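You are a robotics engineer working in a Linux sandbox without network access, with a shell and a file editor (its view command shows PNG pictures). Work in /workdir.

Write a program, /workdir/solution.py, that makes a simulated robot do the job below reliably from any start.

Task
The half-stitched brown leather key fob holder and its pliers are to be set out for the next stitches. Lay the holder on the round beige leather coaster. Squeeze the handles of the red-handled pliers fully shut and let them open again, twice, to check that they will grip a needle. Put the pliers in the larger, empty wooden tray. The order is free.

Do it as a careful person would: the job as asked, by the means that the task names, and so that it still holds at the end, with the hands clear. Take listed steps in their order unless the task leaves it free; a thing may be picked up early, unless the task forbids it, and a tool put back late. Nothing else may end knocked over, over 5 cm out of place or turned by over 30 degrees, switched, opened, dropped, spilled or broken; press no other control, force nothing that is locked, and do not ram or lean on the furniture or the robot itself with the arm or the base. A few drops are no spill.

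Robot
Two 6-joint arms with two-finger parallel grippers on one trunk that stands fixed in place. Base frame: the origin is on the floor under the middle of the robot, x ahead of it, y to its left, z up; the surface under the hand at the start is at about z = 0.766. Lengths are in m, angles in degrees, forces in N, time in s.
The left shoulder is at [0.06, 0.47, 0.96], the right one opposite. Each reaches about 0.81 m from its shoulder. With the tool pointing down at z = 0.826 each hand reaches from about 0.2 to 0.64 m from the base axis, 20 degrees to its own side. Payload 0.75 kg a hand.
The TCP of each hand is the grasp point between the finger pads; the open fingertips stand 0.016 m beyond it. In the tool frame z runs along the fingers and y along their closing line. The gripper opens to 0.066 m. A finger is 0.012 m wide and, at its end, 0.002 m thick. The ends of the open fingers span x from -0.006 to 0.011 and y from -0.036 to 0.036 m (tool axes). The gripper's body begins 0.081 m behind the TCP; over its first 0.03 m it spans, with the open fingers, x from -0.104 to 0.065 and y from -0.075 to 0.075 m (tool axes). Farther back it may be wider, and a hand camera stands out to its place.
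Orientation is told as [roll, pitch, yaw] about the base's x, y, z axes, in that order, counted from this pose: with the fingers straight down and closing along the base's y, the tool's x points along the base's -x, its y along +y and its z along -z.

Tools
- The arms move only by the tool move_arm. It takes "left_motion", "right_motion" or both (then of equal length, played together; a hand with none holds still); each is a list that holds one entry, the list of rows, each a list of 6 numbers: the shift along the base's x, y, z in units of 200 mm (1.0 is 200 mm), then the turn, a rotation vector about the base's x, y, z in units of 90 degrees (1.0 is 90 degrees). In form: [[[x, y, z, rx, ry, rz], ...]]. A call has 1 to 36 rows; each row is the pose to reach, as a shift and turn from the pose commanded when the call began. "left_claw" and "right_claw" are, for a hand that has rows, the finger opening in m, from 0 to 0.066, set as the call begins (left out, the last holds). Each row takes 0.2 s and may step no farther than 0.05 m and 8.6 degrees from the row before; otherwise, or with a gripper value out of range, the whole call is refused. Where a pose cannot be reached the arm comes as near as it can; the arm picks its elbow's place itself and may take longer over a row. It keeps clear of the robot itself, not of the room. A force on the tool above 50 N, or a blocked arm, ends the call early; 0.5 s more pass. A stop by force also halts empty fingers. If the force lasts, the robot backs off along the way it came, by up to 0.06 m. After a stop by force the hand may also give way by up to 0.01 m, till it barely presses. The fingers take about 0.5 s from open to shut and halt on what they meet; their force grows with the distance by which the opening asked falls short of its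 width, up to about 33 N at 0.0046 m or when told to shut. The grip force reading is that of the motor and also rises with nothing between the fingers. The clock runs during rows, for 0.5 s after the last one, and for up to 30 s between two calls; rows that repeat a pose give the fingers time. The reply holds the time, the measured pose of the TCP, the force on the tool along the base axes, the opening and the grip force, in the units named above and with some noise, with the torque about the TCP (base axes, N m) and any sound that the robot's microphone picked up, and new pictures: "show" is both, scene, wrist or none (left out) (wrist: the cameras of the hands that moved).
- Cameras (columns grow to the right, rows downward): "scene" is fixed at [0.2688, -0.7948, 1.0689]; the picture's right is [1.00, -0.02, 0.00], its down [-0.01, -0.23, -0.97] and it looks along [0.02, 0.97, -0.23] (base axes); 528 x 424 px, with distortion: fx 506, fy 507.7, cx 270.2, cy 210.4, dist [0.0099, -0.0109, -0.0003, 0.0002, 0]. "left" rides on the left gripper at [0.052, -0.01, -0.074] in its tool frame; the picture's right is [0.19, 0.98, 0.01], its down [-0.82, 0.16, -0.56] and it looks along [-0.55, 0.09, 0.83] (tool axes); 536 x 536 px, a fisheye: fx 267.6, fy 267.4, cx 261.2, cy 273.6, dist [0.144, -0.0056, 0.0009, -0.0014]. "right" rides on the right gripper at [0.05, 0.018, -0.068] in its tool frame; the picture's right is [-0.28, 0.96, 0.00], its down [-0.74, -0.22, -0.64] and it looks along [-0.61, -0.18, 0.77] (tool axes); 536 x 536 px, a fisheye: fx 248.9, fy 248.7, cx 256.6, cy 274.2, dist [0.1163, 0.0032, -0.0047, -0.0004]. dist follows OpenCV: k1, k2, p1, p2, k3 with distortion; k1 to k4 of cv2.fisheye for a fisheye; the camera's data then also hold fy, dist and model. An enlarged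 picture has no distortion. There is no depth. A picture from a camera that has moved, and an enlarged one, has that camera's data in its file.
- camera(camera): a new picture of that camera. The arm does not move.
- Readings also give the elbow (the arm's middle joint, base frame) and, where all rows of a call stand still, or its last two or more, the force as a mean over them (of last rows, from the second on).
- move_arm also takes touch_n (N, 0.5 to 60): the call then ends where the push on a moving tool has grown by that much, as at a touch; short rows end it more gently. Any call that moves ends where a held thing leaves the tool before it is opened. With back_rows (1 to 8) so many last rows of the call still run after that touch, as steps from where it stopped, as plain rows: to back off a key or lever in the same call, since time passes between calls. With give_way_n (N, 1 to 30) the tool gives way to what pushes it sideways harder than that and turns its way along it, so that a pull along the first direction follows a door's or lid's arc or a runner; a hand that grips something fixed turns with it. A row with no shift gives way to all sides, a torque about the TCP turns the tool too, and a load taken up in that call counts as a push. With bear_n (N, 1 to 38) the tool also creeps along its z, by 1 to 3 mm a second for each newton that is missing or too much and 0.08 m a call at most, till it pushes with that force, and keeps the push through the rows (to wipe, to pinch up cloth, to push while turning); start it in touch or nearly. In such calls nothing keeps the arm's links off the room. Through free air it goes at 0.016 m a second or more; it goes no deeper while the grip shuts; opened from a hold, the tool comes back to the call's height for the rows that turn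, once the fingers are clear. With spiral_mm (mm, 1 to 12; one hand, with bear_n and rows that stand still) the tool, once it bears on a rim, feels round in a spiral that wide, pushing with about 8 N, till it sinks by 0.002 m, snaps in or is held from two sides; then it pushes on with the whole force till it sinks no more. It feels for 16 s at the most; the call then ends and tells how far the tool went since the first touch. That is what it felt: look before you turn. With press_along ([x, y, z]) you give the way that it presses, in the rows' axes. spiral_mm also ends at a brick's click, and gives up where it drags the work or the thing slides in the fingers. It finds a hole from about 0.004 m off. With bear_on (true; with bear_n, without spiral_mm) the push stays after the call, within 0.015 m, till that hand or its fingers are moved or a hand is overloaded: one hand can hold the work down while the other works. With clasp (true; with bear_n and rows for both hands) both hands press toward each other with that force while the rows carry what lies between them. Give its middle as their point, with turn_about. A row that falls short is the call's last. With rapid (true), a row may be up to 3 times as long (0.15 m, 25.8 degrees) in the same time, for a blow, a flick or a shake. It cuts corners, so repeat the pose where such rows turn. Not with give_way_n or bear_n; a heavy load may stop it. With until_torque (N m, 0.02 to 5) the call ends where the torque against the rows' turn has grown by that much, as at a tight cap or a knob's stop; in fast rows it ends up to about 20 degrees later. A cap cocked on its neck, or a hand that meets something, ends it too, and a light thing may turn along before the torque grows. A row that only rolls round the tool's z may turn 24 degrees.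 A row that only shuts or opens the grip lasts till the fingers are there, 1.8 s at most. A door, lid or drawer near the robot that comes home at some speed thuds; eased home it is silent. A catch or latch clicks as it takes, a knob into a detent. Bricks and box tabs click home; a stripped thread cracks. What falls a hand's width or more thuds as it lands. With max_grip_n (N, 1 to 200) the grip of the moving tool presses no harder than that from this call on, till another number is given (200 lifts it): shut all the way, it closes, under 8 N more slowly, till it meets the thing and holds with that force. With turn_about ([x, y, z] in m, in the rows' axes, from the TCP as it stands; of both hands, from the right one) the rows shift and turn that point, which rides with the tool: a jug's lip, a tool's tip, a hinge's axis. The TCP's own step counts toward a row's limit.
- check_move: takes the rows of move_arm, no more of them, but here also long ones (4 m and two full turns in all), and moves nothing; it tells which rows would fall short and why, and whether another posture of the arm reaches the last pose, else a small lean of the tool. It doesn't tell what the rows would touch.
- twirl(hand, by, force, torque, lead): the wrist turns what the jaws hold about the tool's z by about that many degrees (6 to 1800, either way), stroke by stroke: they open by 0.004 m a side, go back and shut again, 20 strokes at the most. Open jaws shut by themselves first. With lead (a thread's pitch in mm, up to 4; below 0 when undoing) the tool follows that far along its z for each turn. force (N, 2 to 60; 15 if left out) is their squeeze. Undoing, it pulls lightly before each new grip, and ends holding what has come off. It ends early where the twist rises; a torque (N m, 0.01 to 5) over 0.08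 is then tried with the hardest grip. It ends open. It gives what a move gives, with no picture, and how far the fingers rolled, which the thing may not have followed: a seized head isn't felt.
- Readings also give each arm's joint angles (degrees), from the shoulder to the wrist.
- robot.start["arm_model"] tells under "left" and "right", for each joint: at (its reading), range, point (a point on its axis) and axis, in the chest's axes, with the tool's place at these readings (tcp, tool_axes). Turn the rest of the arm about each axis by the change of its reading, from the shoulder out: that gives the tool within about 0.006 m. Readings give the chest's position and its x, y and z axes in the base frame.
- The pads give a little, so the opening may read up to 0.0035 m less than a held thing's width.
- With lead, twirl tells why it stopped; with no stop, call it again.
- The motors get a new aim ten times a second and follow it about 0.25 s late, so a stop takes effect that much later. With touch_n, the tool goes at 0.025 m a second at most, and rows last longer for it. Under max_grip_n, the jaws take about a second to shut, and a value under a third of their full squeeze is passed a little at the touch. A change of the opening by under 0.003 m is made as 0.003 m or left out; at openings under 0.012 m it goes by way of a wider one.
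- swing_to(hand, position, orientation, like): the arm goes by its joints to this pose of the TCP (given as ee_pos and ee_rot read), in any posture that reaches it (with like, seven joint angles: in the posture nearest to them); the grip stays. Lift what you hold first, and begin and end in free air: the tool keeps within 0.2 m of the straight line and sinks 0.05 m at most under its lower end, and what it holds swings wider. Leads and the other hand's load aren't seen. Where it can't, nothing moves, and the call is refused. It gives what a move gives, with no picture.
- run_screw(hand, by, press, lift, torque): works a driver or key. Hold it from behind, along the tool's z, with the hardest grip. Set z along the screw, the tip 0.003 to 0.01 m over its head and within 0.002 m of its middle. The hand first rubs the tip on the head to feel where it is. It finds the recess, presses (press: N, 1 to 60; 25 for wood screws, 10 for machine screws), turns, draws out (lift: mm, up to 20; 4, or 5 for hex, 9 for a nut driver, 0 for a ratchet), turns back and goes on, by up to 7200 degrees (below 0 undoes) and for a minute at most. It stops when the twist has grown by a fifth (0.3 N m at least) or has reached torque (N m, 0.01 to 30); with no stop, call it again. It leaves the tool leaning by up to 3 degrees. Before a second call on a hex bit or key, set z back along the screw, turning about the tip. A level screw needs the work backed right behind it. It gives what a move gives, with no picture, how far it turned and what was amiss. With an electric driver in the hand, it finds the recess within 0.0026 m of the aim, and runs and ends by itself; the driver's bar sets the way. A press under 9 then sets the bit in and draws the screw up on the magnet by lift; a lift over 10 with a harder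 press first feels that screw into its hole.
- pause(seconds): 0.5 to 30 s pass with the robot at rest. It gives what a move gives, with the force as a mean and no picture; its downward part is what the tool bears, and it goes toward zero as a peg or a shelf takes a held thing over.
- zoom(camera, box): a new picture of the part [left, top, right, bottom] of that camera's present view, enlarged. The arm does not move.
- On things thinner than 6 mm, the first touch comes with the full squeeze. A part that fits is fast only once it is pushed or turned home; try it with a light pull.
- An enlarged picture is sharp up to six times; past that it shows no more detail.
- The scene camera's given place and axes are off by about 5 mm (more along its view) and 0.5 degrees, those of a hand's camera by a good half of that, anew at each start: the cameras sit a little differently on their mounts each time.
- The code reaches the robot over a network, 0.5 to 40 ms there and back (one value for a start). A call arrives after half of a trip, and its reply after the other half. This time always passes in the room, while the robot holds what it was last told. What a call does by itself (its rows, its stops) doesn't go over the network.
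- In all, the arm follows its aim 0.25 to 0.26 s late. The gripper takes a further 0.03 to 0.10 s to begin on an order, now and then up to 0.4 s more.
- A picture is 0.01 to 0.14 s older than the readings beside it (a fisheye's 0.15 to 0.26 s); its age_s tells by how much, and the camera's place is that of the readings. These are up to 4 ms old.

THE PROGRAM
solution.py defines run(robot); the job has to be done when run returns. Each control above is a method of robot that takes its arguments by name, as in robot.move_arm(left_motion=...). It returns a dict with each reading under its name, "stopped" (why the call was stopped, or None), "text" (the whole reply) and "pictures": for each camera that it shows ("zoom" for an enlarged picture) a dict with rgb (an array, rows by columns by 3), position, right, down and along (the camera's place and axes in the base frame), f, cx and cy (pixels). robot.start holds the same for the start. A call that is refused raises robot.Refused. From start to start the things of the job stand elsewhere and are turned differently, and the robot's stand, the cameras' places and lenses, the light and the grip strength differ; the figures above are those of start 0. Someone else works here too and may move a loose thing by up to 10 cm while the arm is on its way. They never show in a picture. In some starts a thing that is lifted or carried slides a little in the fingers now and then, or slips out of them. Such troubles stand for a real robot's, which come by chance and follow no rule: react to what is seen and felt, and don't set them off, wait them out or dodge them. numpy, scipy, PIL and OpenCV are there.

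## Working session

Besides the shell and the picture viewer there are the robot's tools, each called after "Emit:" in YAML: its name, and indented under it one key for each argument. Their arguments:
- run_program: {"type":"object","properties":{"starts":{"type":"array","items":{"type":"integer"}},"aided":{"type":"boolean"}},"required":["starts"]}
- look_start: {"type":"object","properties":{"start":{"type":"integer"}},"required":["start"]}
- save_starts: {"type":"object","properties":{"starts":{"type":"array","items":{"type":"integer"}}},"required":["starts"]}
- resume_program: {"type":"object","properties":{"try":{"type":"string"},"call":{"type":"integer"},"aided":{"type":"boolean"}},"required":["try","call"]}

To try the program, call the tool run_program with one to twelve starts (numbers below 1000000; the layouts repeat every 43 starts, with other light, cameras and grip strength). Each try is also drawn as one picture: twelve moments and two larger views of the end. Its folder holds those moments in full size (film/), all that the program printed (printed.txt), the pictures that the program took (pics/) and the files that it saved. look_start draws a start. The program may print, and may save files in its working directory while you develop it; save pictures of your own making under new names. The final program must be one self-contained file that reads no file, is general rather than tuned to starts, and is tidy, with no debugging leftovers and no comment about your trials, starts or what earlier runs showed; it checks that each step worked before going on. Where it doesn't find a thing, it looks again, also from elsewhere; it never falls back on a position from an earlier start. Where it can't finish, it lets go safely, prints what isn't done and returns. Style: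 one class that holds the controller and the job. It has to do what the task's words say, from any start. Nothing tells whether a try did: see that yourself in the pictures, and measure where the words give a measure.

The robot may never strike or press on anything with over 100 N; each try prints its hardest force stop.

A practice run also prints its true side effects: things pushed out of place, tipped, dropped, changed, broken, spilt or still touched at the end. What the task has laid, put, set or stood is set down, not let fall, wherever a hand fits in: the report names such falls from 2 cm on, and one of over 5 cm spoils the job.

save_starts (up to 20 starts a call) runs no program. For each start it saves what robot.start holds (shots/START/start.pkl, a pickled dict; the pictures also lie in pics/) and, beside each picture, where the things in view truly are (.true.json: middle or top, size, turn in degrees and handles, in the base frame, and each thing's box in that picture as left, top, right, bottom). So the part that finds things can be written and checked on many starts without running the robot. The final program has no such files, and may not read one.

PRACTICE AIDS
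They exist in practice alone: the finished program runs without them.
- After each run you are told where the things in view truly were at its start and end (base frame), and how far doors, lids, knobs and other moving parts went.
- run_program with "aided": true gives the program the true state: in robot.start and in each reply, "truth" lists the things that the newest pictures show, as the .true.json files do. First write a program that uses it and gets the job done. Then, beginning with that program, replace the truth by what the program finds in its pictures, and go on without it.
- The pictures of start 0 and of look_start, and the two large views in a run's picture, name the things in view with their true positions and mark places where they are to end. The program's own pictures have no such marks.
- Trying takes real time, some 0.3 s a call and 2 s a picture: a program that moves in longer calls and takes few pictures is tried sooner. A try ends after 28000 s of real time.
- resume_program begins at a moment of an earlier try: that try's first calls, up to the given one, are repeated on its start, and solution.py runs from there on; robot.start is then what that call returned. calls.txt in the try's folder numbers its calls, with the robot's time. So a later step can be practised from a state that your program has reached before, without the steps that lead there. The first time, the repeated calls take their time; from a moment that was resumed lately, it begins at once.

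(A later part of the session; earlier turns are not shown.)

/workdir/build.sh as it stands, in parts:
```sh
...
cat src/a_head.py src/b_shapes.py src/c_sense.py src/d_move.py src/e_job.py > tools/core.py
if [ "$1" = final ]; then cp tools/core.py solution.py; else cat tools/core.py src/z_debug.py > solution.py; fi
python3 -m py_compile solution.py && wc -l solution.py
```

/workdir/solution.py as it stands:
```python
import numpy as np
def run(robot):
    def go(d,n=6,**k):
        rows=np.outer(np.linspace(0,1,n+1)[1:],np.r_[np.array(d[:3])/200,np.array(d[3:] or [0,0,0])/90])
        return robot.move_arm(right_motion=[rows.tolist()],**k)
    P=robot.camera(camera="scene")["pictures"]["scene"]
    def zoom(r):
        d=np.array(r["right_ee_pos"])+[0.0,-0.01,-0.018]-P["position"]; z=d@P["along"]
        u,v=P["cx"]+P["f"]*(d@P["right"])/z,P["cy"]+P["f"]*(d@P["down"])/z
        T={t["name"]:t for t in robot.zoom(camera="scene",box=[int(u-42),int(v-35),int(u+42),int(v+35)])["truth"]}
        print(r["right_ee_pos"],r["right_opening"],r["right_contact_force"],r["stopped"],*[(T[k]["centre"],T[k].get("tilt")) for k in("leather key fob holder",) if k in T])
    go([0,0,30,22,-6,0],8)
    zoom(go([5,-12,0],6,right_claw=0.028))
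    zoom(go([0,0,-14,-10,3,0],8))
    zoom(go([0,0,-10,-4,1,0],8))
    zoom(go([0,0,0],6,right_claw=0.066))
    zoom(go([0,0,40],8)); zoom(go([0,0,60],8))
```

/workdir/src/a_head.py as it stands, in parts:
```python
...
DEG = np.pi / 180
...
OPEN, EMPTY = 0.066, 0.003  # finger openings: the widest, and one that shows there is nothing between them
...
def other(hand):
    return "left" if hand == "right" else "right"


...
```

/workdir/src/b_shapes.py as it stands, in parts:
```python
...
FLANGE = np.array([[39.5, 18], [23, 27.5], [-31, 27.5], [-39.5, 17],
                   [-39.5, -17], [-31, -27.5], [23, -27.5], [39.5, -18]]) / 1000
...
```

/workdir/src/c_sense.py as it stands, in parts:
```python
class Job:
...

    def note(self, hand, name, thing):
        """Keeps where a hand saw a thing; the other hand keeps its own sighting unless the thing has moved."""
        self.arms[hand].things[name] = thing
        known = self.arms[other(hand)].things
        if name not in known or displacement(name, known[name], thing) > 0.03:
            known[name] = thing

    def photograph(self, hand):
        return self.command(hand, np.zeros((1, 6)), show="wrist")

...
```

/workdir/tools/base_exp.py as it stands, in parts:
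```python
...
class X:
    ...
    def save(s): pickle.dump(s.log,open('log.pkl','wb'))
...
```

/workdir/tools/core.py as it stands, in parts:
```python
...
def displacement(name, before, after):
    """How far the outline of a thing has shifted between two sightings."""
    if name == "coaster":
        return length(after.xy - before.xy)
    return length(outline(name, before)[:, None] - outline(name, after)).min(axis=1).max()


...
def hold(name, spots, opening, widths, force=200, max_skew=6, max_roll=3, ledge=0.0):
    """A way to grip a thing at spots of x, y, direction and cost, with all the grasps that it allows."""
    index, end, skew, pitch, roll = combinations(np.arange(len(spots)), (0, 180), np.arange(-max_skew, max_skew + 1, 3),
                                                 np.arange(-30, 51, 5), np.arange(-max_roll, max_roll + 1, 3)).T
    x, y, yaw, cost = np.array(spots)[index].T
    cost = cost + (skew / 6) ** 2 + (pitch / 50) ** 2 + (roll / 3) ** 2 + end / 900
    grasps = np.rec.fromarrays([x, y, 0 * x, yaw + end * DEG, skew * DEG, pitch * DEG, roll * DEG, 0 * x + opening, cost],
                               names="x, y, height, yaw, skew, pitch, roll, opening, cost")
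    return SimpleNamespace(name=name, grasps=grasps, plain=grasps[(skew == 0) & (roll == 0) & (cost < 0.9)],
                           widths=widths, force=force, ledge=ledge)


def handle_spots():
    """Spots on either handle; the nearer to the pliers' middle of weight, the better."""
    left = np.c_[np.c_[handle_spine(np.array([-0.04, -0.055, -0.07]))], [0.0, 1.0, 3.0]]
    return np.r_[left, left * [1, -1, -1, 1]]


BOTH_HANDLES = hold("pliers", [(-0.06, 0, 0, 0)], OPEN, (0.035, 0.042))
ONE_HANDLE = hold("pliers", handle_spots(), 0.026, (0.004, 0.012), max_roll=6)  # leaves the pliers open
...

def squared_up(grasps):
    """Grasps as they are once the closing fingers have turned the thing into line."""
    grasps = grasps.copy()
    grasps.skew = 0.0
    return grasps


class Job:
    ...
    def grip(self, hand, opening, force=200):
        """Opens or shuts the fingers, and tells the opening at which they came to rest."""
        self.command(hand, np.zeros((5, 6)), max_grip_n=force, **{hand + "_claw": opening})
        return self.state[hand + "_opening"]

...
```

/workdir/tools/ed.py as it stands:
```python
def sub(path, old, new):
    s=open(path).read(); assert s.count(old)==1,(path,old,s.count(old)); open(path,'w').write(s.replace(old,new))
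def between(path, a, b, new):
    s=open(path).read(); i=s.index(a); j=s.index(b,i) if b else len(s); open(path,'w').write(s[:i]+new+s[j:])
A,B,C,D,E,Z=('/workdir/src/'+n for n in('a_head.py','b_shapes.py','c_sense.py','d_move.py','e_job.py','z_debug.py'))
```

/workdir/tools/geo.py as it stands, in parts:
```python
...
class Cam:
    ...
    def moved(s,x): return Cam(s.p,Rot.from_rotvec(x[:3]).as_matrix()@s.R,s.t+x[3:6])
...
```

Emit:
resume_program:
  try: "010_start16"
  call: 208
  aided: true

```text
start 16: the program ran to its end; ended at 406 s after 14 calls; force stops 0; side effects: thread is still touched; picture: runs/013_start16/film.png
truly, at the start (base frame, m): leather key fob holder middle [0.537, 0.067, 0.758], turned -142.0 degrees; leather coaster blank middle [0.326, 0.22, 0.749], turned 152.0 degrees; pliers handle middle [0.296, 0.023, 0.751], turned to 11.0 degrees (shut 11.0, open 0.0); needle-nose pliers middle [0.31, 0.004, 0.751], turned 16.0 degrees; finished work tray middle [0.351, -0.154, 0.759], turned 175.0 degrees; broken needle point middle [0.416, 0.193, 0.747], turned -36.0 degrees; spare harness needle middle [0.432, 0.196, 0.747], turned -28.0 degrees; thread burner button middle [0.492, -0.192, 0.763], slid to -0.0 (shut 0.0, open 0.002); thread burner middle [0.49, -0.18, 0.755], turned -82.0 degrees; spare harness needle middle [0.432, 0.117, 0.747], turned -95.0 degrees; clamp screw middle [0.478, 0.341, 0.825], turned to 0.0 degrees (shut 0.0, open 720.0); spare harness needle middle [0.47, 0.128, 0.747], turned -121.0 degrees; opened needle packet middle [0.476, 0.269, 0.748], its own corners [[0.438, 0.295, 0.747], [0.454, 0.23, 0.747], [0.513, 0.244, 0.747], [0.498, 0.309, 0.747]], 100% lying open; bone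 folder middle [0.519, 0.202, 0.75], turned -19.0 degrees; harness needle middle [0.544, -0.046, 0.747], turned 125.0 degrees; car key fob unlock button middle [0.522, 0.064, 0.762], slid to -0.0 (shut 0.0, open 0.001)
truly, at the end (base frame, m): leather key fob holder middle [0.38, 0.003, 0.808], turned -6.0 degrees; leather coaster blank middle [0.326, 0.22, 0.749], turned 152.0 degrees; pliers handle middle [0.347, -0.14, 0.757], turned to 11.0 degrees (shut 11.0, open 0.0); needle-nose pliers middle [0.355, -0.163, 0.757], turned 0.0 degrees; finished work tray middle [0.353, -0.151, 0.759], turned 175.0 degrees; car key fob lock button middle [0.394, -0.003, 0.815], slid to -0.0 (shut 0.0, open 0.001); car key fob middle [0.379, 0.005, 0.806], turned -6.0 degrees; thread tail middle [0.37, 0.016, 0.802]; car key fob unlock button middle [0.396, -0.002, 0.803], slid to -0.0 (shut 0.0, open 0.001); waxed thread middle [0.416, -0.02, 0.759]; spare harness needle middle [0.432, 0.117, 0.747], turned -95.0 degrees; spare harness needle middle [0.47, 0.128, 0.747], turned -121.0 degrees; waxed thread middle [0.531, 0.004, 0.77]; broken needle point middle [0.416, 0.193, 0.747], turned -36.0 degrees; spare harness needle middle [0.432, 0.196, 0.747], turned -28.0 degrees; clamp jaw middle [0.471, 0.413, 0.827], slid to 0.0 (shut 0.0, open 0.007)
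truly, parts that move: pliers handle turns from 11 (shut) to 0 (open) degrees: 11 at the start, 11 to 11 on the way, 11 at the end; thread burner button slides from 0 (shut) to 2 (open) mm: -0 at the start, -0 to -0 on the way, -0 at the end; clamp screw turns from 0 (shut) to 720 (open) degrees: 0 at the start, 0 to 0 on the way, 0 at the end; car key fob unlock button slides from 0 (shut) to 1 (open) mm: -0 at the start, -0 to -0 on the way, -0 at the end; clamp jaw slides from 0 (shut) to 7 (open) mm: 0 at the start, 0 to 0 on the way, 0 at the end; car key fob lock button slides from 0 (shut) to 1 (open) mm: -0 at the start, -0 to -0 on the way, -0 at the end
[0.3784, 0.0364, 0.7917] 0.0275 [5.8, 21.3, -9.0] None ([0.392, 0.049, 0.762], 15)
[0.3804, 0.0403, 0.7997] 0.0275 [-6.1, -20.6, 5.6] None ([0.393, 0.049, 0.765], 25)
[0.3813, 0.0397, 0.7899] 0.0275 [-6.7, -22.4, 4.9] None ([0.393, 0.044, 0.76], 9)
[0.3821, 0.04, 0.7889] 0.0657 [-1.3, -2.8, 3.8] None ([0.387, 0.025, 0.758], 2)
[0.3809, 0.0367, 0.8071] 0.0657 [8.4, 23.0, -10.5] None ([0.386, 0.023, 0.767], 29)
[0.3815, 0.0366, 0.8616] 0.0657 [0.1, -0.7, -9.2] None ([0.38, 0.004, 0.808], 96)
```

```bash
cd /workdir && cat > tools/zooms.py <<'EOF'
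from PIL import Image
import numpy as np,glob,sys
F=sorted(glob.glob(f'runs/{sys.argv[1]}/pics/*zoom*.png'))
ims=[np.array(Image.open(f).convert('RGB').resize((480,400),Image.LANCZOS)) for f in F]
ims+= [ims[0]*0]*(-len(ims)%3)
Image.fromarray((255*(np.vstack([np.hstack(ims[k:k+3]) for k in range(0,len(ims),3)])/255.)**0.55).astype(np.uint8)).save('view/a.png')
EOF
python3 tools/zooms.py 013_start16
```

```text
(no output)
```

View /workdir/view/a.png

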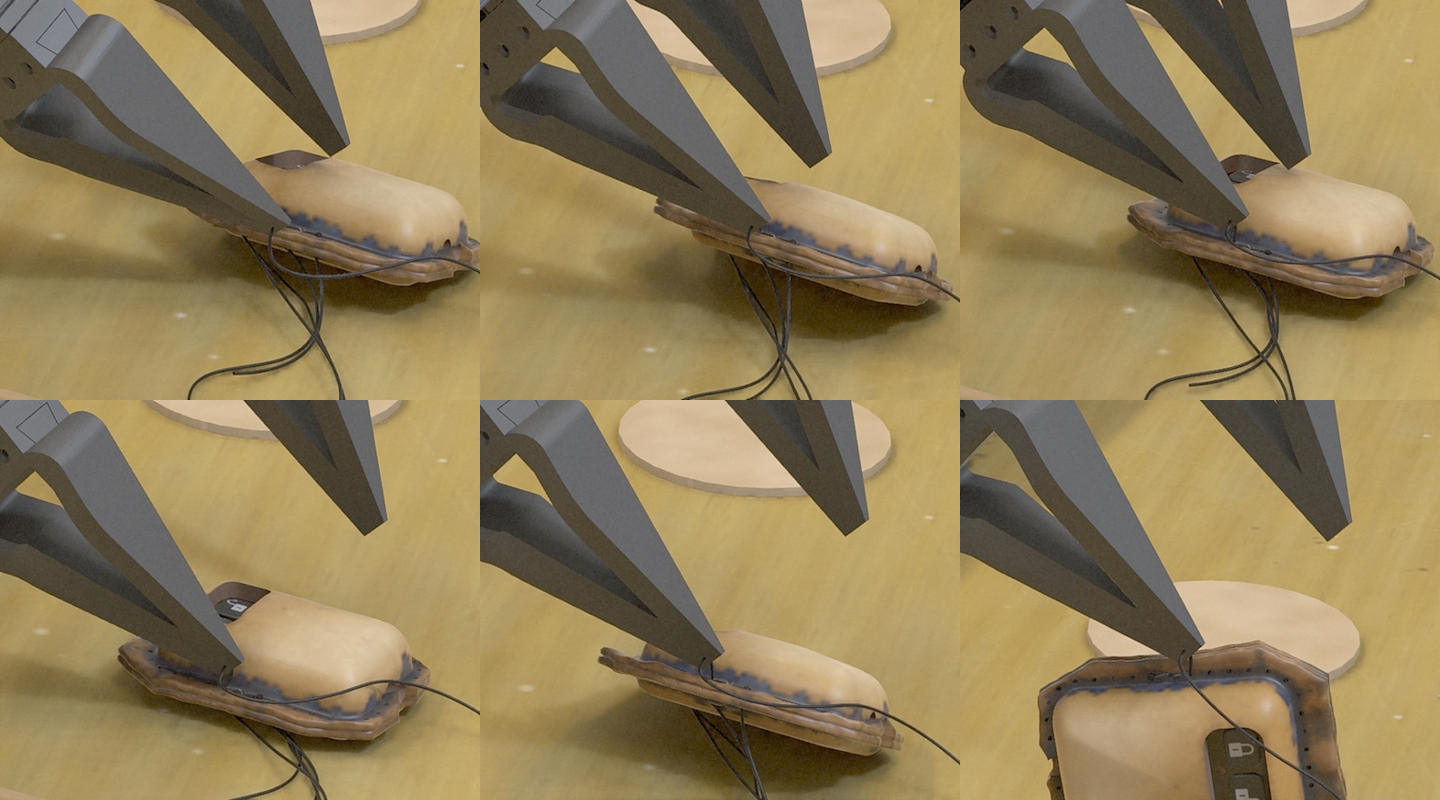

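```bash
cd /workdir && python3 - <<'EOF'
s=open('solution.py').read()
s=s.replace("zoom(go([0,0,-14,-10,3,0],8))","go([0,0,-14,-10,3,0],8)").replace("zoom(go([0,0,-10,-4,1,0],8))","zoom(go([0,0,-10,-4,1,0],8)); zoom(go([2,-4,-20,-10,3,0],8))")
s=s.replace("zoom(go([0,0,0],6,right_claw=0.066))","[go([-1.5,-4.5,0],2,right_claw=c) for c in (0.037,0.046,0.055)]; zoom(go([-1.5,-4.5,0],2,right_claw=0.066))")
open('solution.py','w').write(s)
EOF
```

```text
(no output)
```

Emit:
resume_program:
  try: "010_start16"
  call: 208
  aided: true

```text
start 16: the program ran to its end; ended at 411 s after 18 calls; force stops 0; side effects: none; picture: runs/014_start16/film.png
truly, at the start (base frame, m): leather key fob holder middle [0.537, 0.067, 0.758], turned -142.0 degrees; leather coaster blank middle [0.326, 0.22, 0.749], turned 152.0 degrees; pliers handle middle [0.296, 0.023, 0.751], turned to 11.0 degrees (shut 11.0, open 0.0); needle-nose pliers middle [0.31, 0.004, 0.751], turned 16.0 degrees; finished work tray middle [0.351, -0.154, 0.759], turned 175.0 degrees; broken needle point middle [0.416, 0.193, 0.747], turned -36.0 degrees; spare harness needle middle [0.432, 0.196, 0.747], turned -28.0 degrees; thread burner button middle [0.492, -0.192, 0.763], slid to -0.0 (shut 0.0, open 0.002); thread burner middle [0.49, -0.18, 0.755], turned -82.0 degrees; spare harness needle middle [0.432, 0.117, 0.747], turned -95.0 degrees; clamp screw middle [0.478, 0.341, 0.825], turned to 0.0 degrees (shut 0.0, open 720.0); spare harness needle middle [0.47, 0.128, 0.747], turned -121.0 degrees; opened needle packet middle [0.476, 0.269, 0.748], its own corners [[0.438, 0.295, 0.747], [0.454, 0.23, 0.747], [0.513, 0.244, 0.747], [0.498, 0.309, 0.747]], 100%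 lying open; bone folder middle [0.519, 0.202, 0.75], turned -19.0 degrees; harness needle middle [0.544, -0.046, 0.747], turned 125.0 degrees; car key fob unlock button middle [0.522, 0.064, 0.762], slid to -0.0 (shut 0.0, open 0.001)
truly, at the end (base frame, m): leather key fob holder middle [0.385, 0.018, 0.758], turned 164.0 degrees; leather coaster blank middle [0.326, 0.22, 0.749], turned 152.0 degrees; pliers handle middle [0.347, -0.14, 0.757], turned to 11.0 degrees (shut 11.0, open 0.0); needle-nose pliers middle [0.355, -0.163, 0.757], turned 0.0 degrees; finished work tray middle [0.353, -0.151, 0.759], turned 175.0 degrees; car key fob lock button middle [0.37, 0.017, 0.762], slid to -0.0 (shut 0.0, open 0.001); car key fob unlock button middle [0.373, 0.029, 0.762], slid to -0.0 (shut 0.0, open 0.001); car key fob middle [0.388, 0.018, 0.755], turned 164.0 degrees; thread tail middle [0.395, -0.028, 0.748]; waxed thread middle [0.424, -0.043, 0.75]; spare harness needle middle [0.432, 0.117, 0.747], turned -95.0 degrees; spare harness needle middle [0.47, 0.128, 0.747], turned -121.0 degrees; waxed thread middle [0.536, 0.008, 0.755]; spare harness needle middle [0.432, 0.196, 0.747], turned -28.0 degrees; thread burner middle [0.49, -0.18, 0.755], turned -82.0 degrees; clamp jaw middle [0.471, 0.413, 0.827], slid to 0.0 (shut 0.0, open 0.007)
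truly, parts that move: pliers handle turns from 11 (shut) to 0 (open) degrees: 11 at the start, 11 to 11 on the way, 11 at the end; thread burner button slides from 0 (shut) to 2 (open) mm: -0 at the start, -0 to -0 on the way, -0 at the end; clamp screw turns from 0 (shut) to 720 (open) degrees: 0 at the start, 0 to 0 on the way, 0 at the end; car key fob unlock button slides from 0 (shut) to 1 (open) mm: -0 at the start, -0 to -0 on the way, -0 at the end; clamp jaw slides from 0 (shut) to 7 (open) mm: 0 at the start, 0 to 0 on the way, 0 at the end; car key fob lock button slides from 0 (shut) to 1 (open) mm: -0 at the start, -0 to -0 on the way, -0 at the end
[0.3782, 0.037, 0.7914] 0.0275 [5.9, 21.6, -9.1] None ([0.392, 0.05, 0.762], 14)
[0.3817, 0.0394, 0.79] 0.0275 [-6.4, -22.5, 4.9] None ([0.393, 0.045, 0.76], 9)
[0.3853, 0.0437, 0.7881] 0.0279 [-7.9, -18.9, 13.9] None ([0.393, 0.042, 0.758], 0)
[0.3784, 0.0248, 0.7721] 0.0659 [7.8, 25.6, 0.0] None ([0.388, 0.03, 0.764], 21)
[0.3753, 0.0151, 0.7879] 0.0655 [5.1, 15.6, -9.2] None ([0.385, 0.018, 0.758], 0)
[0.3757, 0.0137, 0.8451] 0.0655 [-0.1, -1.2, -8.3] None ([0.385, 0.018, 0.758], 0)
```

```bash
cd /workdir && PYTHONPATH=tools python3 - <<'EOF'
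from ed import *
between(B,"BOTH_HANDLES = hold(","def squared_up",'''def beside_threads(grip):
    """Shifts grasps along the holder so that no finger pinches the threads, which leave the middle of its right side."""
    for grasps in (grip.grasps, grip.plain):
        finger = np.where(grasps.skew > 7 * DEG, 0.017, -0.013) + 0.005 * np.tan(grasps.pitch) * np.cos(grasps.yaw)
        grasps.x = finger - FLANGE[1, 1] * np.tan(grasps.skew)
    return grip


BOTH_HANDLES = hold("pliers", [(-0.06, 0, 0, 0)], OPEN, (0.035, 0.042))
ONE_HANDLE = hold("pliers", handle_spots(), 0.026, (0.004, 0.012), max_roll=6)  # leaves the pliers open
FLANGE_EDGES = beside_threads(hold("holder", [(0, 0, 0, 0)], OPEN, (0.05, 0.059), max_skew=3))
# Coming askew, the fingers may land on the flange and get only the tapering dome: enough to turn the holder.
ASKEW_SIDES = beside_threads(hold("holder", [(0, 0, 0, 0)], OPEN, (0.036, 0.059),
                                  force=12, max_skew=33, max_roll=9, ledge=0.011))


''')
sub(B,"np.array(spots)[index].T","np.array(spots, float)[index].T")
between(C,"    def note(self","    def photograph",'''    def note(self, hand, name, thing):
        """Keeps where a hand saw a thing; the other hand keeps a sighting of its own unless the thing has moved."""
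        mine, theirs = self.arms[hand].things, self.arms[other(hand)].things
        if theirs.get(name) is mine.get(name) or displacement(name, theirs[name], thing) > 0.03:
            theirs[name] = thing
        mine[name] = thing

''')
EOF
grep -n "def survey" -A22 src/c_sense.py | sed -n 8,18p
```

```text
312-            missing = []
313-            for name in names:
314-                sightings = [(self.merit(hand, name, thing), hand, thing) for hand, arm in self.arms.items()
315-                             for thing in self.fits(name, arm.overview, WORK_CENTRE, WORK_HALF)]
316-                sightings = sorted((s for s in sightings if s[0] >= SHAPES[name].sure), key=lambda s: s[0])
317-                for _, hand, thing in sightings:
318-                    self.note(hand, name, thing)
319-                if not sightings:
320-                    missing.append(name)
321-            names = missing
322-            if not names:
```

```bash
cd /workdir && cat build.sh && wc -l src/* && cat src/a_head.py src/b_shapes.py
```

```text
#!/bin/bash
cd /workdir
cat src/a_head.py src/b_shapes.py src/c_sense.py src/d_move.py src/e_job.py > tools/core.py
if [ "$1" = final ]; then cp tools/core.py solution.py; else cat tools/core.py src/z_debug.py > solution.py; fi
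python3 -m py_compile solution.py && wc -l solution.py
  246 src/a_head.py
  158 src/b_shapes.py
  347 src/c_sense.py
   97 src/d_move.py
  350 src/e_job.py
   38 src/x_exp.py
   87 src/z_debug.py
 1323 total
"""Sets out a leather key fob holder and its pliers for the next stitches.

Each hand first photographs the bench from several places. Features matched between these pictures
give the errors of its joint readings and the height of the bench. The things are then found by their
outlines, and looked at again right before they are taken, before they are set down, and afterwards.

Lengths are in m and angles in radians. A hand's pose is (tip, axes): the point midway between the
ends of its fingers, and the tool's axes as columns.
"""
from contextlib import suppress
from types import SimpleNamespace

import cv2
import numpy as np
from scipy.ndimage import map_coordinates
from scipy.optimize import minimize
from scipy.spatial.transform import Rotation

DEG = np.pi / 180
UP = np.array([0.0, 0.0, 1.0])
DOWNWARD = np.diag([-1.0, 1.0, -1.0])
SIDE = {"left": 1, "right": -1}

OPEN, EMPTY = 0.066, 0.003  # finger openings: the widest, and one that shows there is nothing between them
TIP = np.array([0.004, 0.0, 0.016])  # the fingers' ends in the tool frame
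TIP_HALF_WIDTH = 0.005
# The gripper's outer corners in tool axes, counted from the tip: those of the shut fingers, and of the body.
FINGERS = np.array([[x * (TIP_HALF_WIDTH + 0.25 * min(h, 0.055)), y * (0.003 + 0.4 * h), -h]
                    for h in np.arange(6) * 0.015 for x in (1, -1) for y in (1, -1)])
BODY = np.array([[x, side * y, z] for side in (1, -1)
                 for x, y, z in [(0.065, 0.03, -0.078), (0.0, 0.075, -0.081), (-0.125, 0.03, -0.095)]]) - TIP
PLATE_FRONT, PLATE_TOP = 0.176, 0.84  # the plate that the arms stand on, with the margin that they keep

UPPER_ARM_KINK = 11.3 * DEG  # the upper arm leans by this much when the shoulder reads zero
MAX_STRETCH = 0.601  # from shoulder to wrist
SOFTNESS = np.array([0.3, 0.36, 0.2, 0.0, 0.8, 0.0]) * DEG  # how far each joint gives per N m
# The friction of each joint in N m, going back and going forward: a constant, and a part per m of reach.
FRICTION = np.array([[-0.3, -0.85, -1.7, 0, -0.37, 0], [0.3, 0.6, 1.7, 0, 0.37, 0]])
FRICTION_PER_REACH = np.array([[0, -6.0, 0, 0, 0, 0], [0, 2.8, 0, 0, 0, 0]])
BRISK, STEADY, CALM, GENTLE = 0.04, 0.026, 0.018, 0.006  # the longest step of a row

# Likely errors of the readings from shoulder to tool (5) and of the camera's turn on its mount (3).
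ERROR_SPREAD = np.array([0.2, 0.2, 3.0, 3.0, 3.0, 0.15, 0.15, 0.15]) * DEG

# Where the left hand photographs the bench (the right one mirrors it): x, y, yaw and pitch in degrees.
SURVEY = np.array([[0.30, 0.40, 0, 0], [0.46, 0.36, 0, 0], [0.52, 0.16, -20, 10],
                   [0.40, 0.02, -35, 15], [0.30, 0.06, 0, -5], [0.33, 0.24, 20, -5]])
WORK_CENTRE, WORK_HALF = np.array([0.48, 0.0]), np.array([0.33, 0.54])
PARK = (0.27, 0.42)
# Heights of the tips over the bench: clear of everything, for a look at one thing, before a grasp, and with a load.
HIGH, LOOKOUT, HOVER, CARRY = 0.2, 0.15, 0.11, 0.019
PRESS = 0.004  # how far below a surface the tips are sent to be sure that they touch it


# ---------------------------------------------------------------------------------------- geometry

def other(hand):
    return "left" if hand == "right" else "right"


def length(v):
    return np.linalg.norm(v, axis=-1)


def unit(v):
    return v / (length(v)[..., None] + 1e-12)


def dot(a, b):
    return np.sum(a * b, axis=-1)


def apply(matrix, v):
    return np.einsum("...ij,...j->...i", matrix, v)


def wrap(angle):
    return (angle + np.pi) % (2 * np.pi) - np.pi


def heading(yaw):
    return np.stack([np.cos(yaw), np.sin(yaw)], axis=-1)


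def turned(xy, yaw):
    """Plane vectors turned by yaw."""
    xy = np.asarray(xy, float)
    return xy[..., :1] * heading(yaw) + xy[..., 1:] * heading(yaw + np.pi / 2)


def at_height(xy, z):
    xy = np.asarray(xy, float)
    return np.stack(np.broadcast_arrays(xy[..., 0], xy[..., 1], z), axis=-1)


def rotation(vector):
    vector = np.asarray(vector, float)
    return Rotation.from_rotvec(vector.reshape(-1, 3)).as_matrix().reshape(vector.shape + (3,))


def rotation_vector(matrix):
    return Rotation.from_matrix(matrix).as_rotvec()


def tool_axes(yaw, pitch=0.0, roll=0.0):
    """Fingers down and closing across yaw; pitch swings their ends toward yaw, roll tips the closing line."""
    angles = np.stack(np.broadcast_arrays(yaw, roll, -pitch), axis=-1)
    return Rotation.from_euler("ZXY", angles.reshape(-1, 3)).as_matrix().reshape(angles.shape + (3,)) @ DOWNWARD


def lean_and_yaw(axes):
    """Splits tool axes into a level rotation vector and the yaw of the upright tool."""
    normal = np.cross(-UP, axes[..., 2])
    lean = unit(normal) * np.arctan2(length(normal), -axes[..., 2, 2])[..., None]
    upright = rotation(-lean) @ axes
    return lean, np.arctan2(-upright[..., 1, 0], -upright[..., 0, 0])


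def combinations(*choices):
    return np.stack(np.meshgrid(*choices, indexing="ij"), axis=-1).reshape(-1, len(choices))


def grid(centre, half, step):
    """Plane points around centre; the first index runs along x, the second along y."""
    x, y = (c + np.arange(-h, h, step) for c, h in zip(centre, np.broadcast_to(half, 2)))
    return np.stack(np.meshgrid(x, y, indexing="ij"), axis=-1)


def look_up(chart, points, outside):
    """The values that a chart of the whole work area has at plane points."""
    cells = (points - WORK_CENTRE + WORK_HALF) / (2 * WORK_HALF) * chart.shape
    return map_coordinates(chart, np.moveaxis(cells, -1, 0), order=0, cval=outside)


def curve(start, goal, bow, share):
    """Coordinates at shares of the way from start to goal; bow holds the way's swerve to the left and its S-bend."""
    swerve = np.asarray(bow) @ np.sin(np.outer([np.pi, 2 * np.pi], share))
    left = np.r_[turned(unit((goal - start)[:2]), np.pi / 2), np.zeros(4)]
    return start + share[:, None] * (goal - start) + swerve[..., None] * left


# ---------------------------------------------------------------------------------------- pictures

def fisheye_radius(picture, angle):
    return angle * np.polyval(np.r_[picture["dist"][::-1], 1.0], angle ** 2)


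def to_pixels(picture, rays):
    across = length(rays[..., :2]) + 1e-12
    radius = fisheye_radius(picture, np.minimum(np.arctan2(across, rays[..., 2]), 1.35))
    scaled = rays[..., :2] * (radius / across)[..., None]
    return (scaled * [picture["f"], picture["fy"]] + [picture["cx"], picture["cy"]]).astype(np.float32)


def to_rays(picture, pixels):
    scaled = (pixels - [picture["cx"], picture["cy"]]) / [picture["f"], picture["fy"]]
    angles = np.linspace(0, 1.35, 1000)
    angle = np.interp(length(scaled), fisheye_radius(picture, angles), angles)
    return at_height(unit(scaled) * np.sin(angle)[..., None], np.cos(angle))


def sample(image, pixels):
    return cv2.remap(image, pixels[..., 0], pixels[..., 1], cv2.INTER_LINEAR)


def clear_pixels(picture, mount, mount_axes, opening):
    """Marks what a hand's picture shows of the room: inside the lens circle, and not the gripper."""
    rows, columns = np.indices(picture["rgb"].shape[:2])
    rays = to_rays(picture, np.stack([columns, rows], axis=-1))
    in_tool = rays @ mount_axes.T
    clear = (rays[..., 2] > np.cos(59 * DEG)) & (in_tool[..., 2] > 0.2)
    for side in (1, -1):
        normals = np.array([[0, -side, 0], [0, side, 0.4], [1, 0, 0.29], [-1, 0, 0.21], [0, 0, 1]])
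        limits = np.array([0, 0.003, TIP_HALF_WIDTH, TIP_HALF_WIDTH, 0]) + 0.0025
        rate = in_tool @ normals.T + 1e-12
        crossing = (limits - normals @ (mount - TIP - [0, side * opening / 2, 0])) / rate
        enters, leaves = np.where(rate < 0, crossing, 0).max(-1), np.where(rate > 0, crossing, 0.2).min(-1)
        clear &= np.maximum(enters, 0) > leaves
    return clear.astype(np.float32)


def mount_from_fingers(pictures, mount, mount_axes):
    """Corrects the camera's place in the tool frame by where its pictures show the open fingers' ends."""
    brightest = np.sort([p["rgb"].max(axis=2) for p in pictures], axis=0)[-2].astype(np.float32)
    plane = grid(TIP[:2], (0.016, 0.046), 0.0001)
    x, y = plane[:, 0, 0], plane[0, :, 1]
    fitted = mount.copy()
    for _ in range(3):
        image = sample(brightest, to_pixels(pictures[0], (at_height(plane, TIP[2]) - fitted) @ mount_axes))
        dark = image < (np.percentile(image, 2) + np.median(image)) / 2
        corners = []
        for side in (1, -1):
            inner = np.where(dark & (side * y > 0.02), side * y, 1.0).min(axis=1)
            edge = inner < inner.min() + 0.001
            corners.append((x[edge].max(), side * np.median(inner[edge])))
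        corners = np.array(corners)
        scale = OPEN / (corners[0, 1] - corners[1, 1])
        fitted = TIP + [TIP_HALF_WIDTH, 0, 0] - scale * (at_height(corners.mean(axis=0), TIP[2]) - fitted)
    return fitted if length(fitted - mount) < 0.015 else mount


def features(picture, clear):
    grey = cv2.cvtColor(picture["rgb"], cv2.COLOR_RGB2GRAY)
    mask = cv2.erode(clear.astype(np.uint8), np.ones((9, 9), np.uint8))
    points, marks = cv2.SIFT_create(2500, contrastThreshold=0.008).detectAndCompute(grey, mask)
    if marks is None:
        return np.zeros((0, 3)), np.zeros((0, 128), np.float32)
    return to_rays(picture, np.array([p.pt for p in points])), np.sqrt(marks / (marks.sum(1, keepdims=True) + 1))


def matched_rays(first, second):
    """Rays to the same spots in two views, as rows of two camera-frame directions."""
    if min(len(first.marks), len(second.marks)) < 20:
        return np.zeros((0, 6))
    pairs = [(a.queryIdx, a.trainIdx) for a, b in cv2.BFMatcher().knnMatch(first.marks, second.marks, k=2)
             if a.distance < 0.75 * b.distance]
    if len(pairs) < 15:
        return np.zeros((0, 6))
    a, b = (view.rays[list(index)] for view, index in zip((first, second), zip(*pairs)))
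    _, good = cv2.findEssentialMat(a[:, :2] / a[:, 2:], b[:, :2] / b[:, 2:], np.eye(3), cv2.RANSAC, 0.999, 0.005)
    if good is None or good.sum() < 12:
        return np.zeros((0, 6))
    return np.c_[a, b][good.ravel() > 0]


def streaks(tones):
    """For each pixel of the bench at 1 mm: how much of a thin grey line runs through it, and of a thin dark one."""
    greyness, lightness = tones @ np.float32([-0.5, -0.5, 1]), tones @ np.float32([0, 0.5, 0.5])
    grey = np.zeros_like(greyness)
    for angle in np.arange(16) * np.pi / 16:
        along, across = np.moveaxis(turned(grid((0.5, 0.5), 9.5, 1), -angle), -1, 0)
        window = np.exp(-(along / 7) ** 4 - (across / 1.3) ** 2 / 2)
        kernel = window * (np.average(across ** 2, weights=window) - across ** 2)
        line, shift = cv2.filter2D(greyness, -1, kernel / np.abs(kernel).sum()), np.rint(7 * heading(angle)).astype(int)
        grey = np.maximum(grey, np.minimum(np.roll(line, shift, (0, 1)), np.roll(line, -shift, (0, 1))))
    dark = cv2.morphologyEx(cv2.GaussianBlur(lightness, (0, 0), 0.8), cv2.MORPH_BLACKHAT, np.ones((7, 7)))
    return np.dstack([cv2.dilate(grey, np.ones((3, 3))), cv2.blur(cv2.dilate(dark, np.ones((7, 7))), (5, 5))])


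def robust_step(residuals, x, tolerance, spread):
    """One Gauss-Newton step that ignores residuals far beyond their tolerance and pulls x toward zero."""
    r = residuals(x)
    weight = 1 / (1 + (r / tolerance) ** 2) / max(1.0, tolerance)
    slope = np.array([(residuals(x + 1e-6 * e) - r) * weight / 1e-6 for e in np.eye(len(x))])
    return x - np.linalg.solve(slope @ slope.T + np.diag(spread ** -2), slope @ (r * weight) + x / spread ** 2)


# ------------------------------------------------------------------------------------------ shapes

def edge_points(polygon, spacing, bright_inside=True):
    """Points along a counterclockwise polygon, as rows of x, y and the direction to the brighter side."""
    closed = np.r_[polygon, polygon[:1]]
    run = np.r_[0, np.cumsum(length(np.diff(closed, axis=0)))]
    marks = np.arange(spacing / 2, run[-1], spacing)
    before, after = (np.stack([np.interp(marks + d, run, c) for c in closed.T], axis=1) for d in (-2e-4, 2e-4))
    along = np.arctan2(*(after - before).T[::-1])
    return np.c_[(before + after) / 2, along + (np.pi / 2 if bright_inside else -np.pi / 2)]


def rounded_box(half_x, half_y, radius, x=0.0):
    corners = np.array([[1, 1], [-1, 1], [-1, -1], [1, -1]]) * [half_x - radius, half_y - radius] + [x, 0]
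    return np.concatenate([c + radius * heading((k + np.linspace(0, 1, 12)) * np.pi / 2)
                           for k, c in enumerate(corners)])


def handle_spine(x):
    """Points on the middle line of the left handle, and its direction there; the jaws point along x from the pivot."""
    cubic = np.polyfit([-0.084, -0.0753, -0.0635, -0.0496, -0.0345, -0.0195],
                       [0.0201, 0.0215, 0.0219, 0.0203, 0.0162, 0.0101], 3)
    return np.c_[x, np.polyval(cubic, x)], np.arctan(np.polyval(np.polyder(cubic), x))


def handle_edges():
    """The outlines of both red handles."""
    spine, slope = handle_spine(np.linspace(-0.084, -0.023, 12))
    cap = np.linspace(-np.pi / 2, np.pi / 2, 8)
    polygon = np.r_[spine + HANDLE_RADIUS * heading(slope - np.pi / 2),
                    spine[-1] + HANDLE_RADIUS * heading(slope[-1] + cap),
                    (spine + HANDLE_RADIUS * heading(slope + np.pi / 2))[::-1],
                    spine[0] - HANDLE_RADIUS * heading(slope[0] + cap)]
    edges = edge_points(polygon, 0.004)
    return np.r_[edges, edges * [1, -1, -1]]


def layer(z, edges, shown=(-np.inf, np.inf), either_way=False):
    """Edges at height z; each shows while the camera's slant toward its bright side is in this range."""
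    return SimpleNamespace(z=z, edges=edges, shown=shown, rectify=np.abs if either_way else np.positive)


LIGHTNESS = np.float32([0.0, 1.0, 0.0])  # weights of the logarithms of red, green and blue
PALENESS = np.float32([-0.5, 0.0, 1.0])
REDNESS = np.float32([1.0, -1.6, 0.6])
HANDLE_RADIUS = 0.0042
COASTER_RADIUS, COASTER_TOP = 0.0467, 0.0035
TRAY_INSIDE, TRAY_WALL, TRAY_FLOOR, TRAY_RIM = np.array([0.094, 0.064]), 0.005, 0.006, 0.025
FLANGE = np.array([[39.5, 18], [23, 27.5], [-31, 27.5], [-39.5, 17],
                   [-39.5, -17], [-31, -27.5], [23, -27.5], [39.5, -18]]) / 1000

# Each thing at size 1: the edges it is known by, the yaws and sizes to try, the scores that prove it
# at a new place and at its known one, and the corners of the ground that it covers.
SHAPES = {
    "pliers": SimpleNamespace(
        layers=[layer(HANDLE_RADIUS, handle_edges())],
        colour=REDNESS, contrast=0.2, yaws=np.arange(0, 360, 6) * DEG, sizes=(0.96, 1.04, 1.12),
        sure=0.62, in_place=0.66,
        outline=np.array([[0.03, 0], [-0.055, 0.026], [-0.089, 0.025], [-0.089, -0.025], [-0.055, -0.026]])),
    "holder": SimpleNamespace(
        layers=[layer(0.0193, edge_points(rounded_box(0.0084, 0.0135, 0.005, -0.0145), 0.002, False)),
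                layer(0.0102, edge_points(rounded_box(0.0313, 0.0213, 0.009, 0.0026), 0.003), (-np.inf, 0.2)),
                layer(0.0015, edge_points(FLANGE, 0.007, False), (-0.1, np.inf))],
        colour=LIGHTNESS, contrast=0.2, yaws=np.arange(0, 360, 10) * DEG, sizes=(0.97, 1.09),
        sure=0.5, in_place=0.58,
        outline=FLANGE),
    "coaster": SimpleNamespace(
        layers=[layer(COASTER_TOP, edge_points(rounded_box(*[COASTER_RADIUS] * 3), 0.004))],
        colour=PALENESS, contrast=0.045, yaws=[0.0], sizes=np.arange(0.9, 1.2, 0.04),
        sure=0.6, in_place=0.45,
        outline=COASTER_RADIUS * heading(np.arange(12) * 30 * DEG)),
    "tray": SimpleNamespace(
        layers=[layer(TRAY_RIM, edge_points(rounded_box(*TRAY_INSIDE, 0.001), 0.008, False)),
                layer(TRAY_RIM, edge_points(rounded_box(*TRAY_INSIDE + TRAY_WALL, 0.002), 0.016), either_way=True)],
        colour=LIGHTNESS, contrast=0.06, yaws=np.arange(0, 180, 3) * DEG, sizes=np.arange(0.87, 1.2, 0.04),
        sure=0.6, in_place=0.68,
        outline=(TRAY_INSIDE + TRAY_WALL) * np.array([[1, 1], [-1, 1], [-1, -1], [1, -1]])),
}
BASES = {"pliers": "tray", "holder": "coaster"}


def placed(thing, xy, yaw, lift=0.0):
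    """The same thing at another place, or at many; lift is its height over the bench."""
    return SimpleNamespace(xy=xy, yaw=yaw, size=thing.size, lift=lift)


def outline(name, thing):
    """The corners of the ground that a thing covers."""
    return thing.xy[..., None, :] + thing.size * turned(SHAPES[name].outline, np.asarray(thing.yaw)[..., None])


def displacement(name, before, after):
    """How far the outline of a thing has shifted between two sightings."""
    if name == "coaster":
        return length(after.xy - before.xy)
    return length(outline(name, before)[:, None] - outline(name, after)).min(axis=1).max()


def depth_inside(tray, points):
    """How far plane points lie inside the tray's walls; negative outside."""
    return np.min(TRAY_INSIDE * tray.size - np.abs(turned(points - tray.xy, -tray.yaw)), axis=-1)


def ground(name, thing):
    """Points spread over the ground that a thing covers, and a little beyond."""
    corners = outline(name, thing)
    middle = corners.mean(axis=-2, keepdims=True)
    rim = np.concatenate([corners, (corners + np.roll(corners, 1, axis=-2)) / 2], axis=-2)
    return np.concatenate([middle + share * (rim - middle) for share in (0.3, 0.7, 1.1)], axis=-2)


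def gripper_corners(tip, axes, opening):
    """The outer corners of the fingers, from their ends upward, and those of the gripper's body."""
    spread = np.asarray(opening)[..., None, None] / 2 * np.sign(FINGERS) * [0, 1, 0]
    return [tip[..., None, :] + corners @ np.swapaxes(axes, -1, -2) for corners in (FINGERS + spread, BODY)]


def hold(name, spots, opening, widths, force=200, max_skew=6, max_roll=3, ledge=0.0):
    """A way to grip a thing at spots of x, y, direction and cost, with all the grasps that it allows."""
    index, end, skew, pitch, roll = combinations(np.arange(len(spots)), (0, 180), np.arange(-max_skew, max_skew + 1, 3),
                                                 np.arange(-30, 51, 5), np.arange(-max_roll, max_roll + 1, 3)).T
    x, y, yaw, cost = np.array(spots, float)[index].T
    cost = cost + (skew / 6) ** 2 + (pitch / 50) ** 2 + (roll / 3) ** 2 + end / 900
    grasps = np.rec.fromarrays([x, y, 0 * x, yaw + end * DEG, skew * DEG, pitch * DEG, roll * DEG, 0 * x + opening, cost],
                               names="x, y, height, yaw, skew, pitch, roll, opening, cost")
    return SimpleNamespace(name=name, grasps=grasps, plain=grasps[(skew == 0) & (roll == 0) & (cost < 0.9)],
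                           widths=widths, force=force, ledge=ledge)


def handle_spots():
    """Spots on either handle; the nearer to the pliers' middle of weight, the better."""
    left = np.c_[np.c_[handle_spine(np.array([-0.04, -0.055, -0.07]))], [0.0, 1.0, 3.0]]
    return np.r_[left, left * [1, -1, -1, 1]]


def beside_threads(grip):
    """Shifts grasps along the holder so that no finger pinches the threads, which leave the middle of its right side."""
    for grasps in (grip.grasps, grip.plain):
        finger = np.where(grasps.skew > 7 * DEG, 0.017, -0.013) + 0.005 * np.tan(grasps.pitch) * np.cos(grasps.yaw)
        grasps.x = finger - FLANGE[1, 1] * np.tan(grasps.skew)
    return grip


BOTH_HANDLES = hold("pliers", [(-0.06, 0, 0, 0)], OPEN, (0.035, 0.042))
ONE_HANDLE = hold("pliers", handle_spots(), 0.026, (0.004, 0.012), max_roll=6)  # leaves the pliers open
FLANGE_EDGES = beside_threads(hold("holder", [(0, 0, 0, 0)], OPEN, (0.05, 0.059), max_skew=3))
# Coming askew, the fingers may land on the flange and get only the tapering dome: enough to turn the holder.
ASKEW_SIDES = beside_threads(hold("holder", [(0, 0, 0, 0)], OPEN, (0.036, 0.059),
                                  force=12, max_skew=33, max_roll=9, ledge=0.011))


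def squared_up(grasps):
    """Grasps as they are once the closing fingers have turned the thing into line."""
    grasps = grasps.copy()
    grasps.skew = 0.0
    return grasps
```

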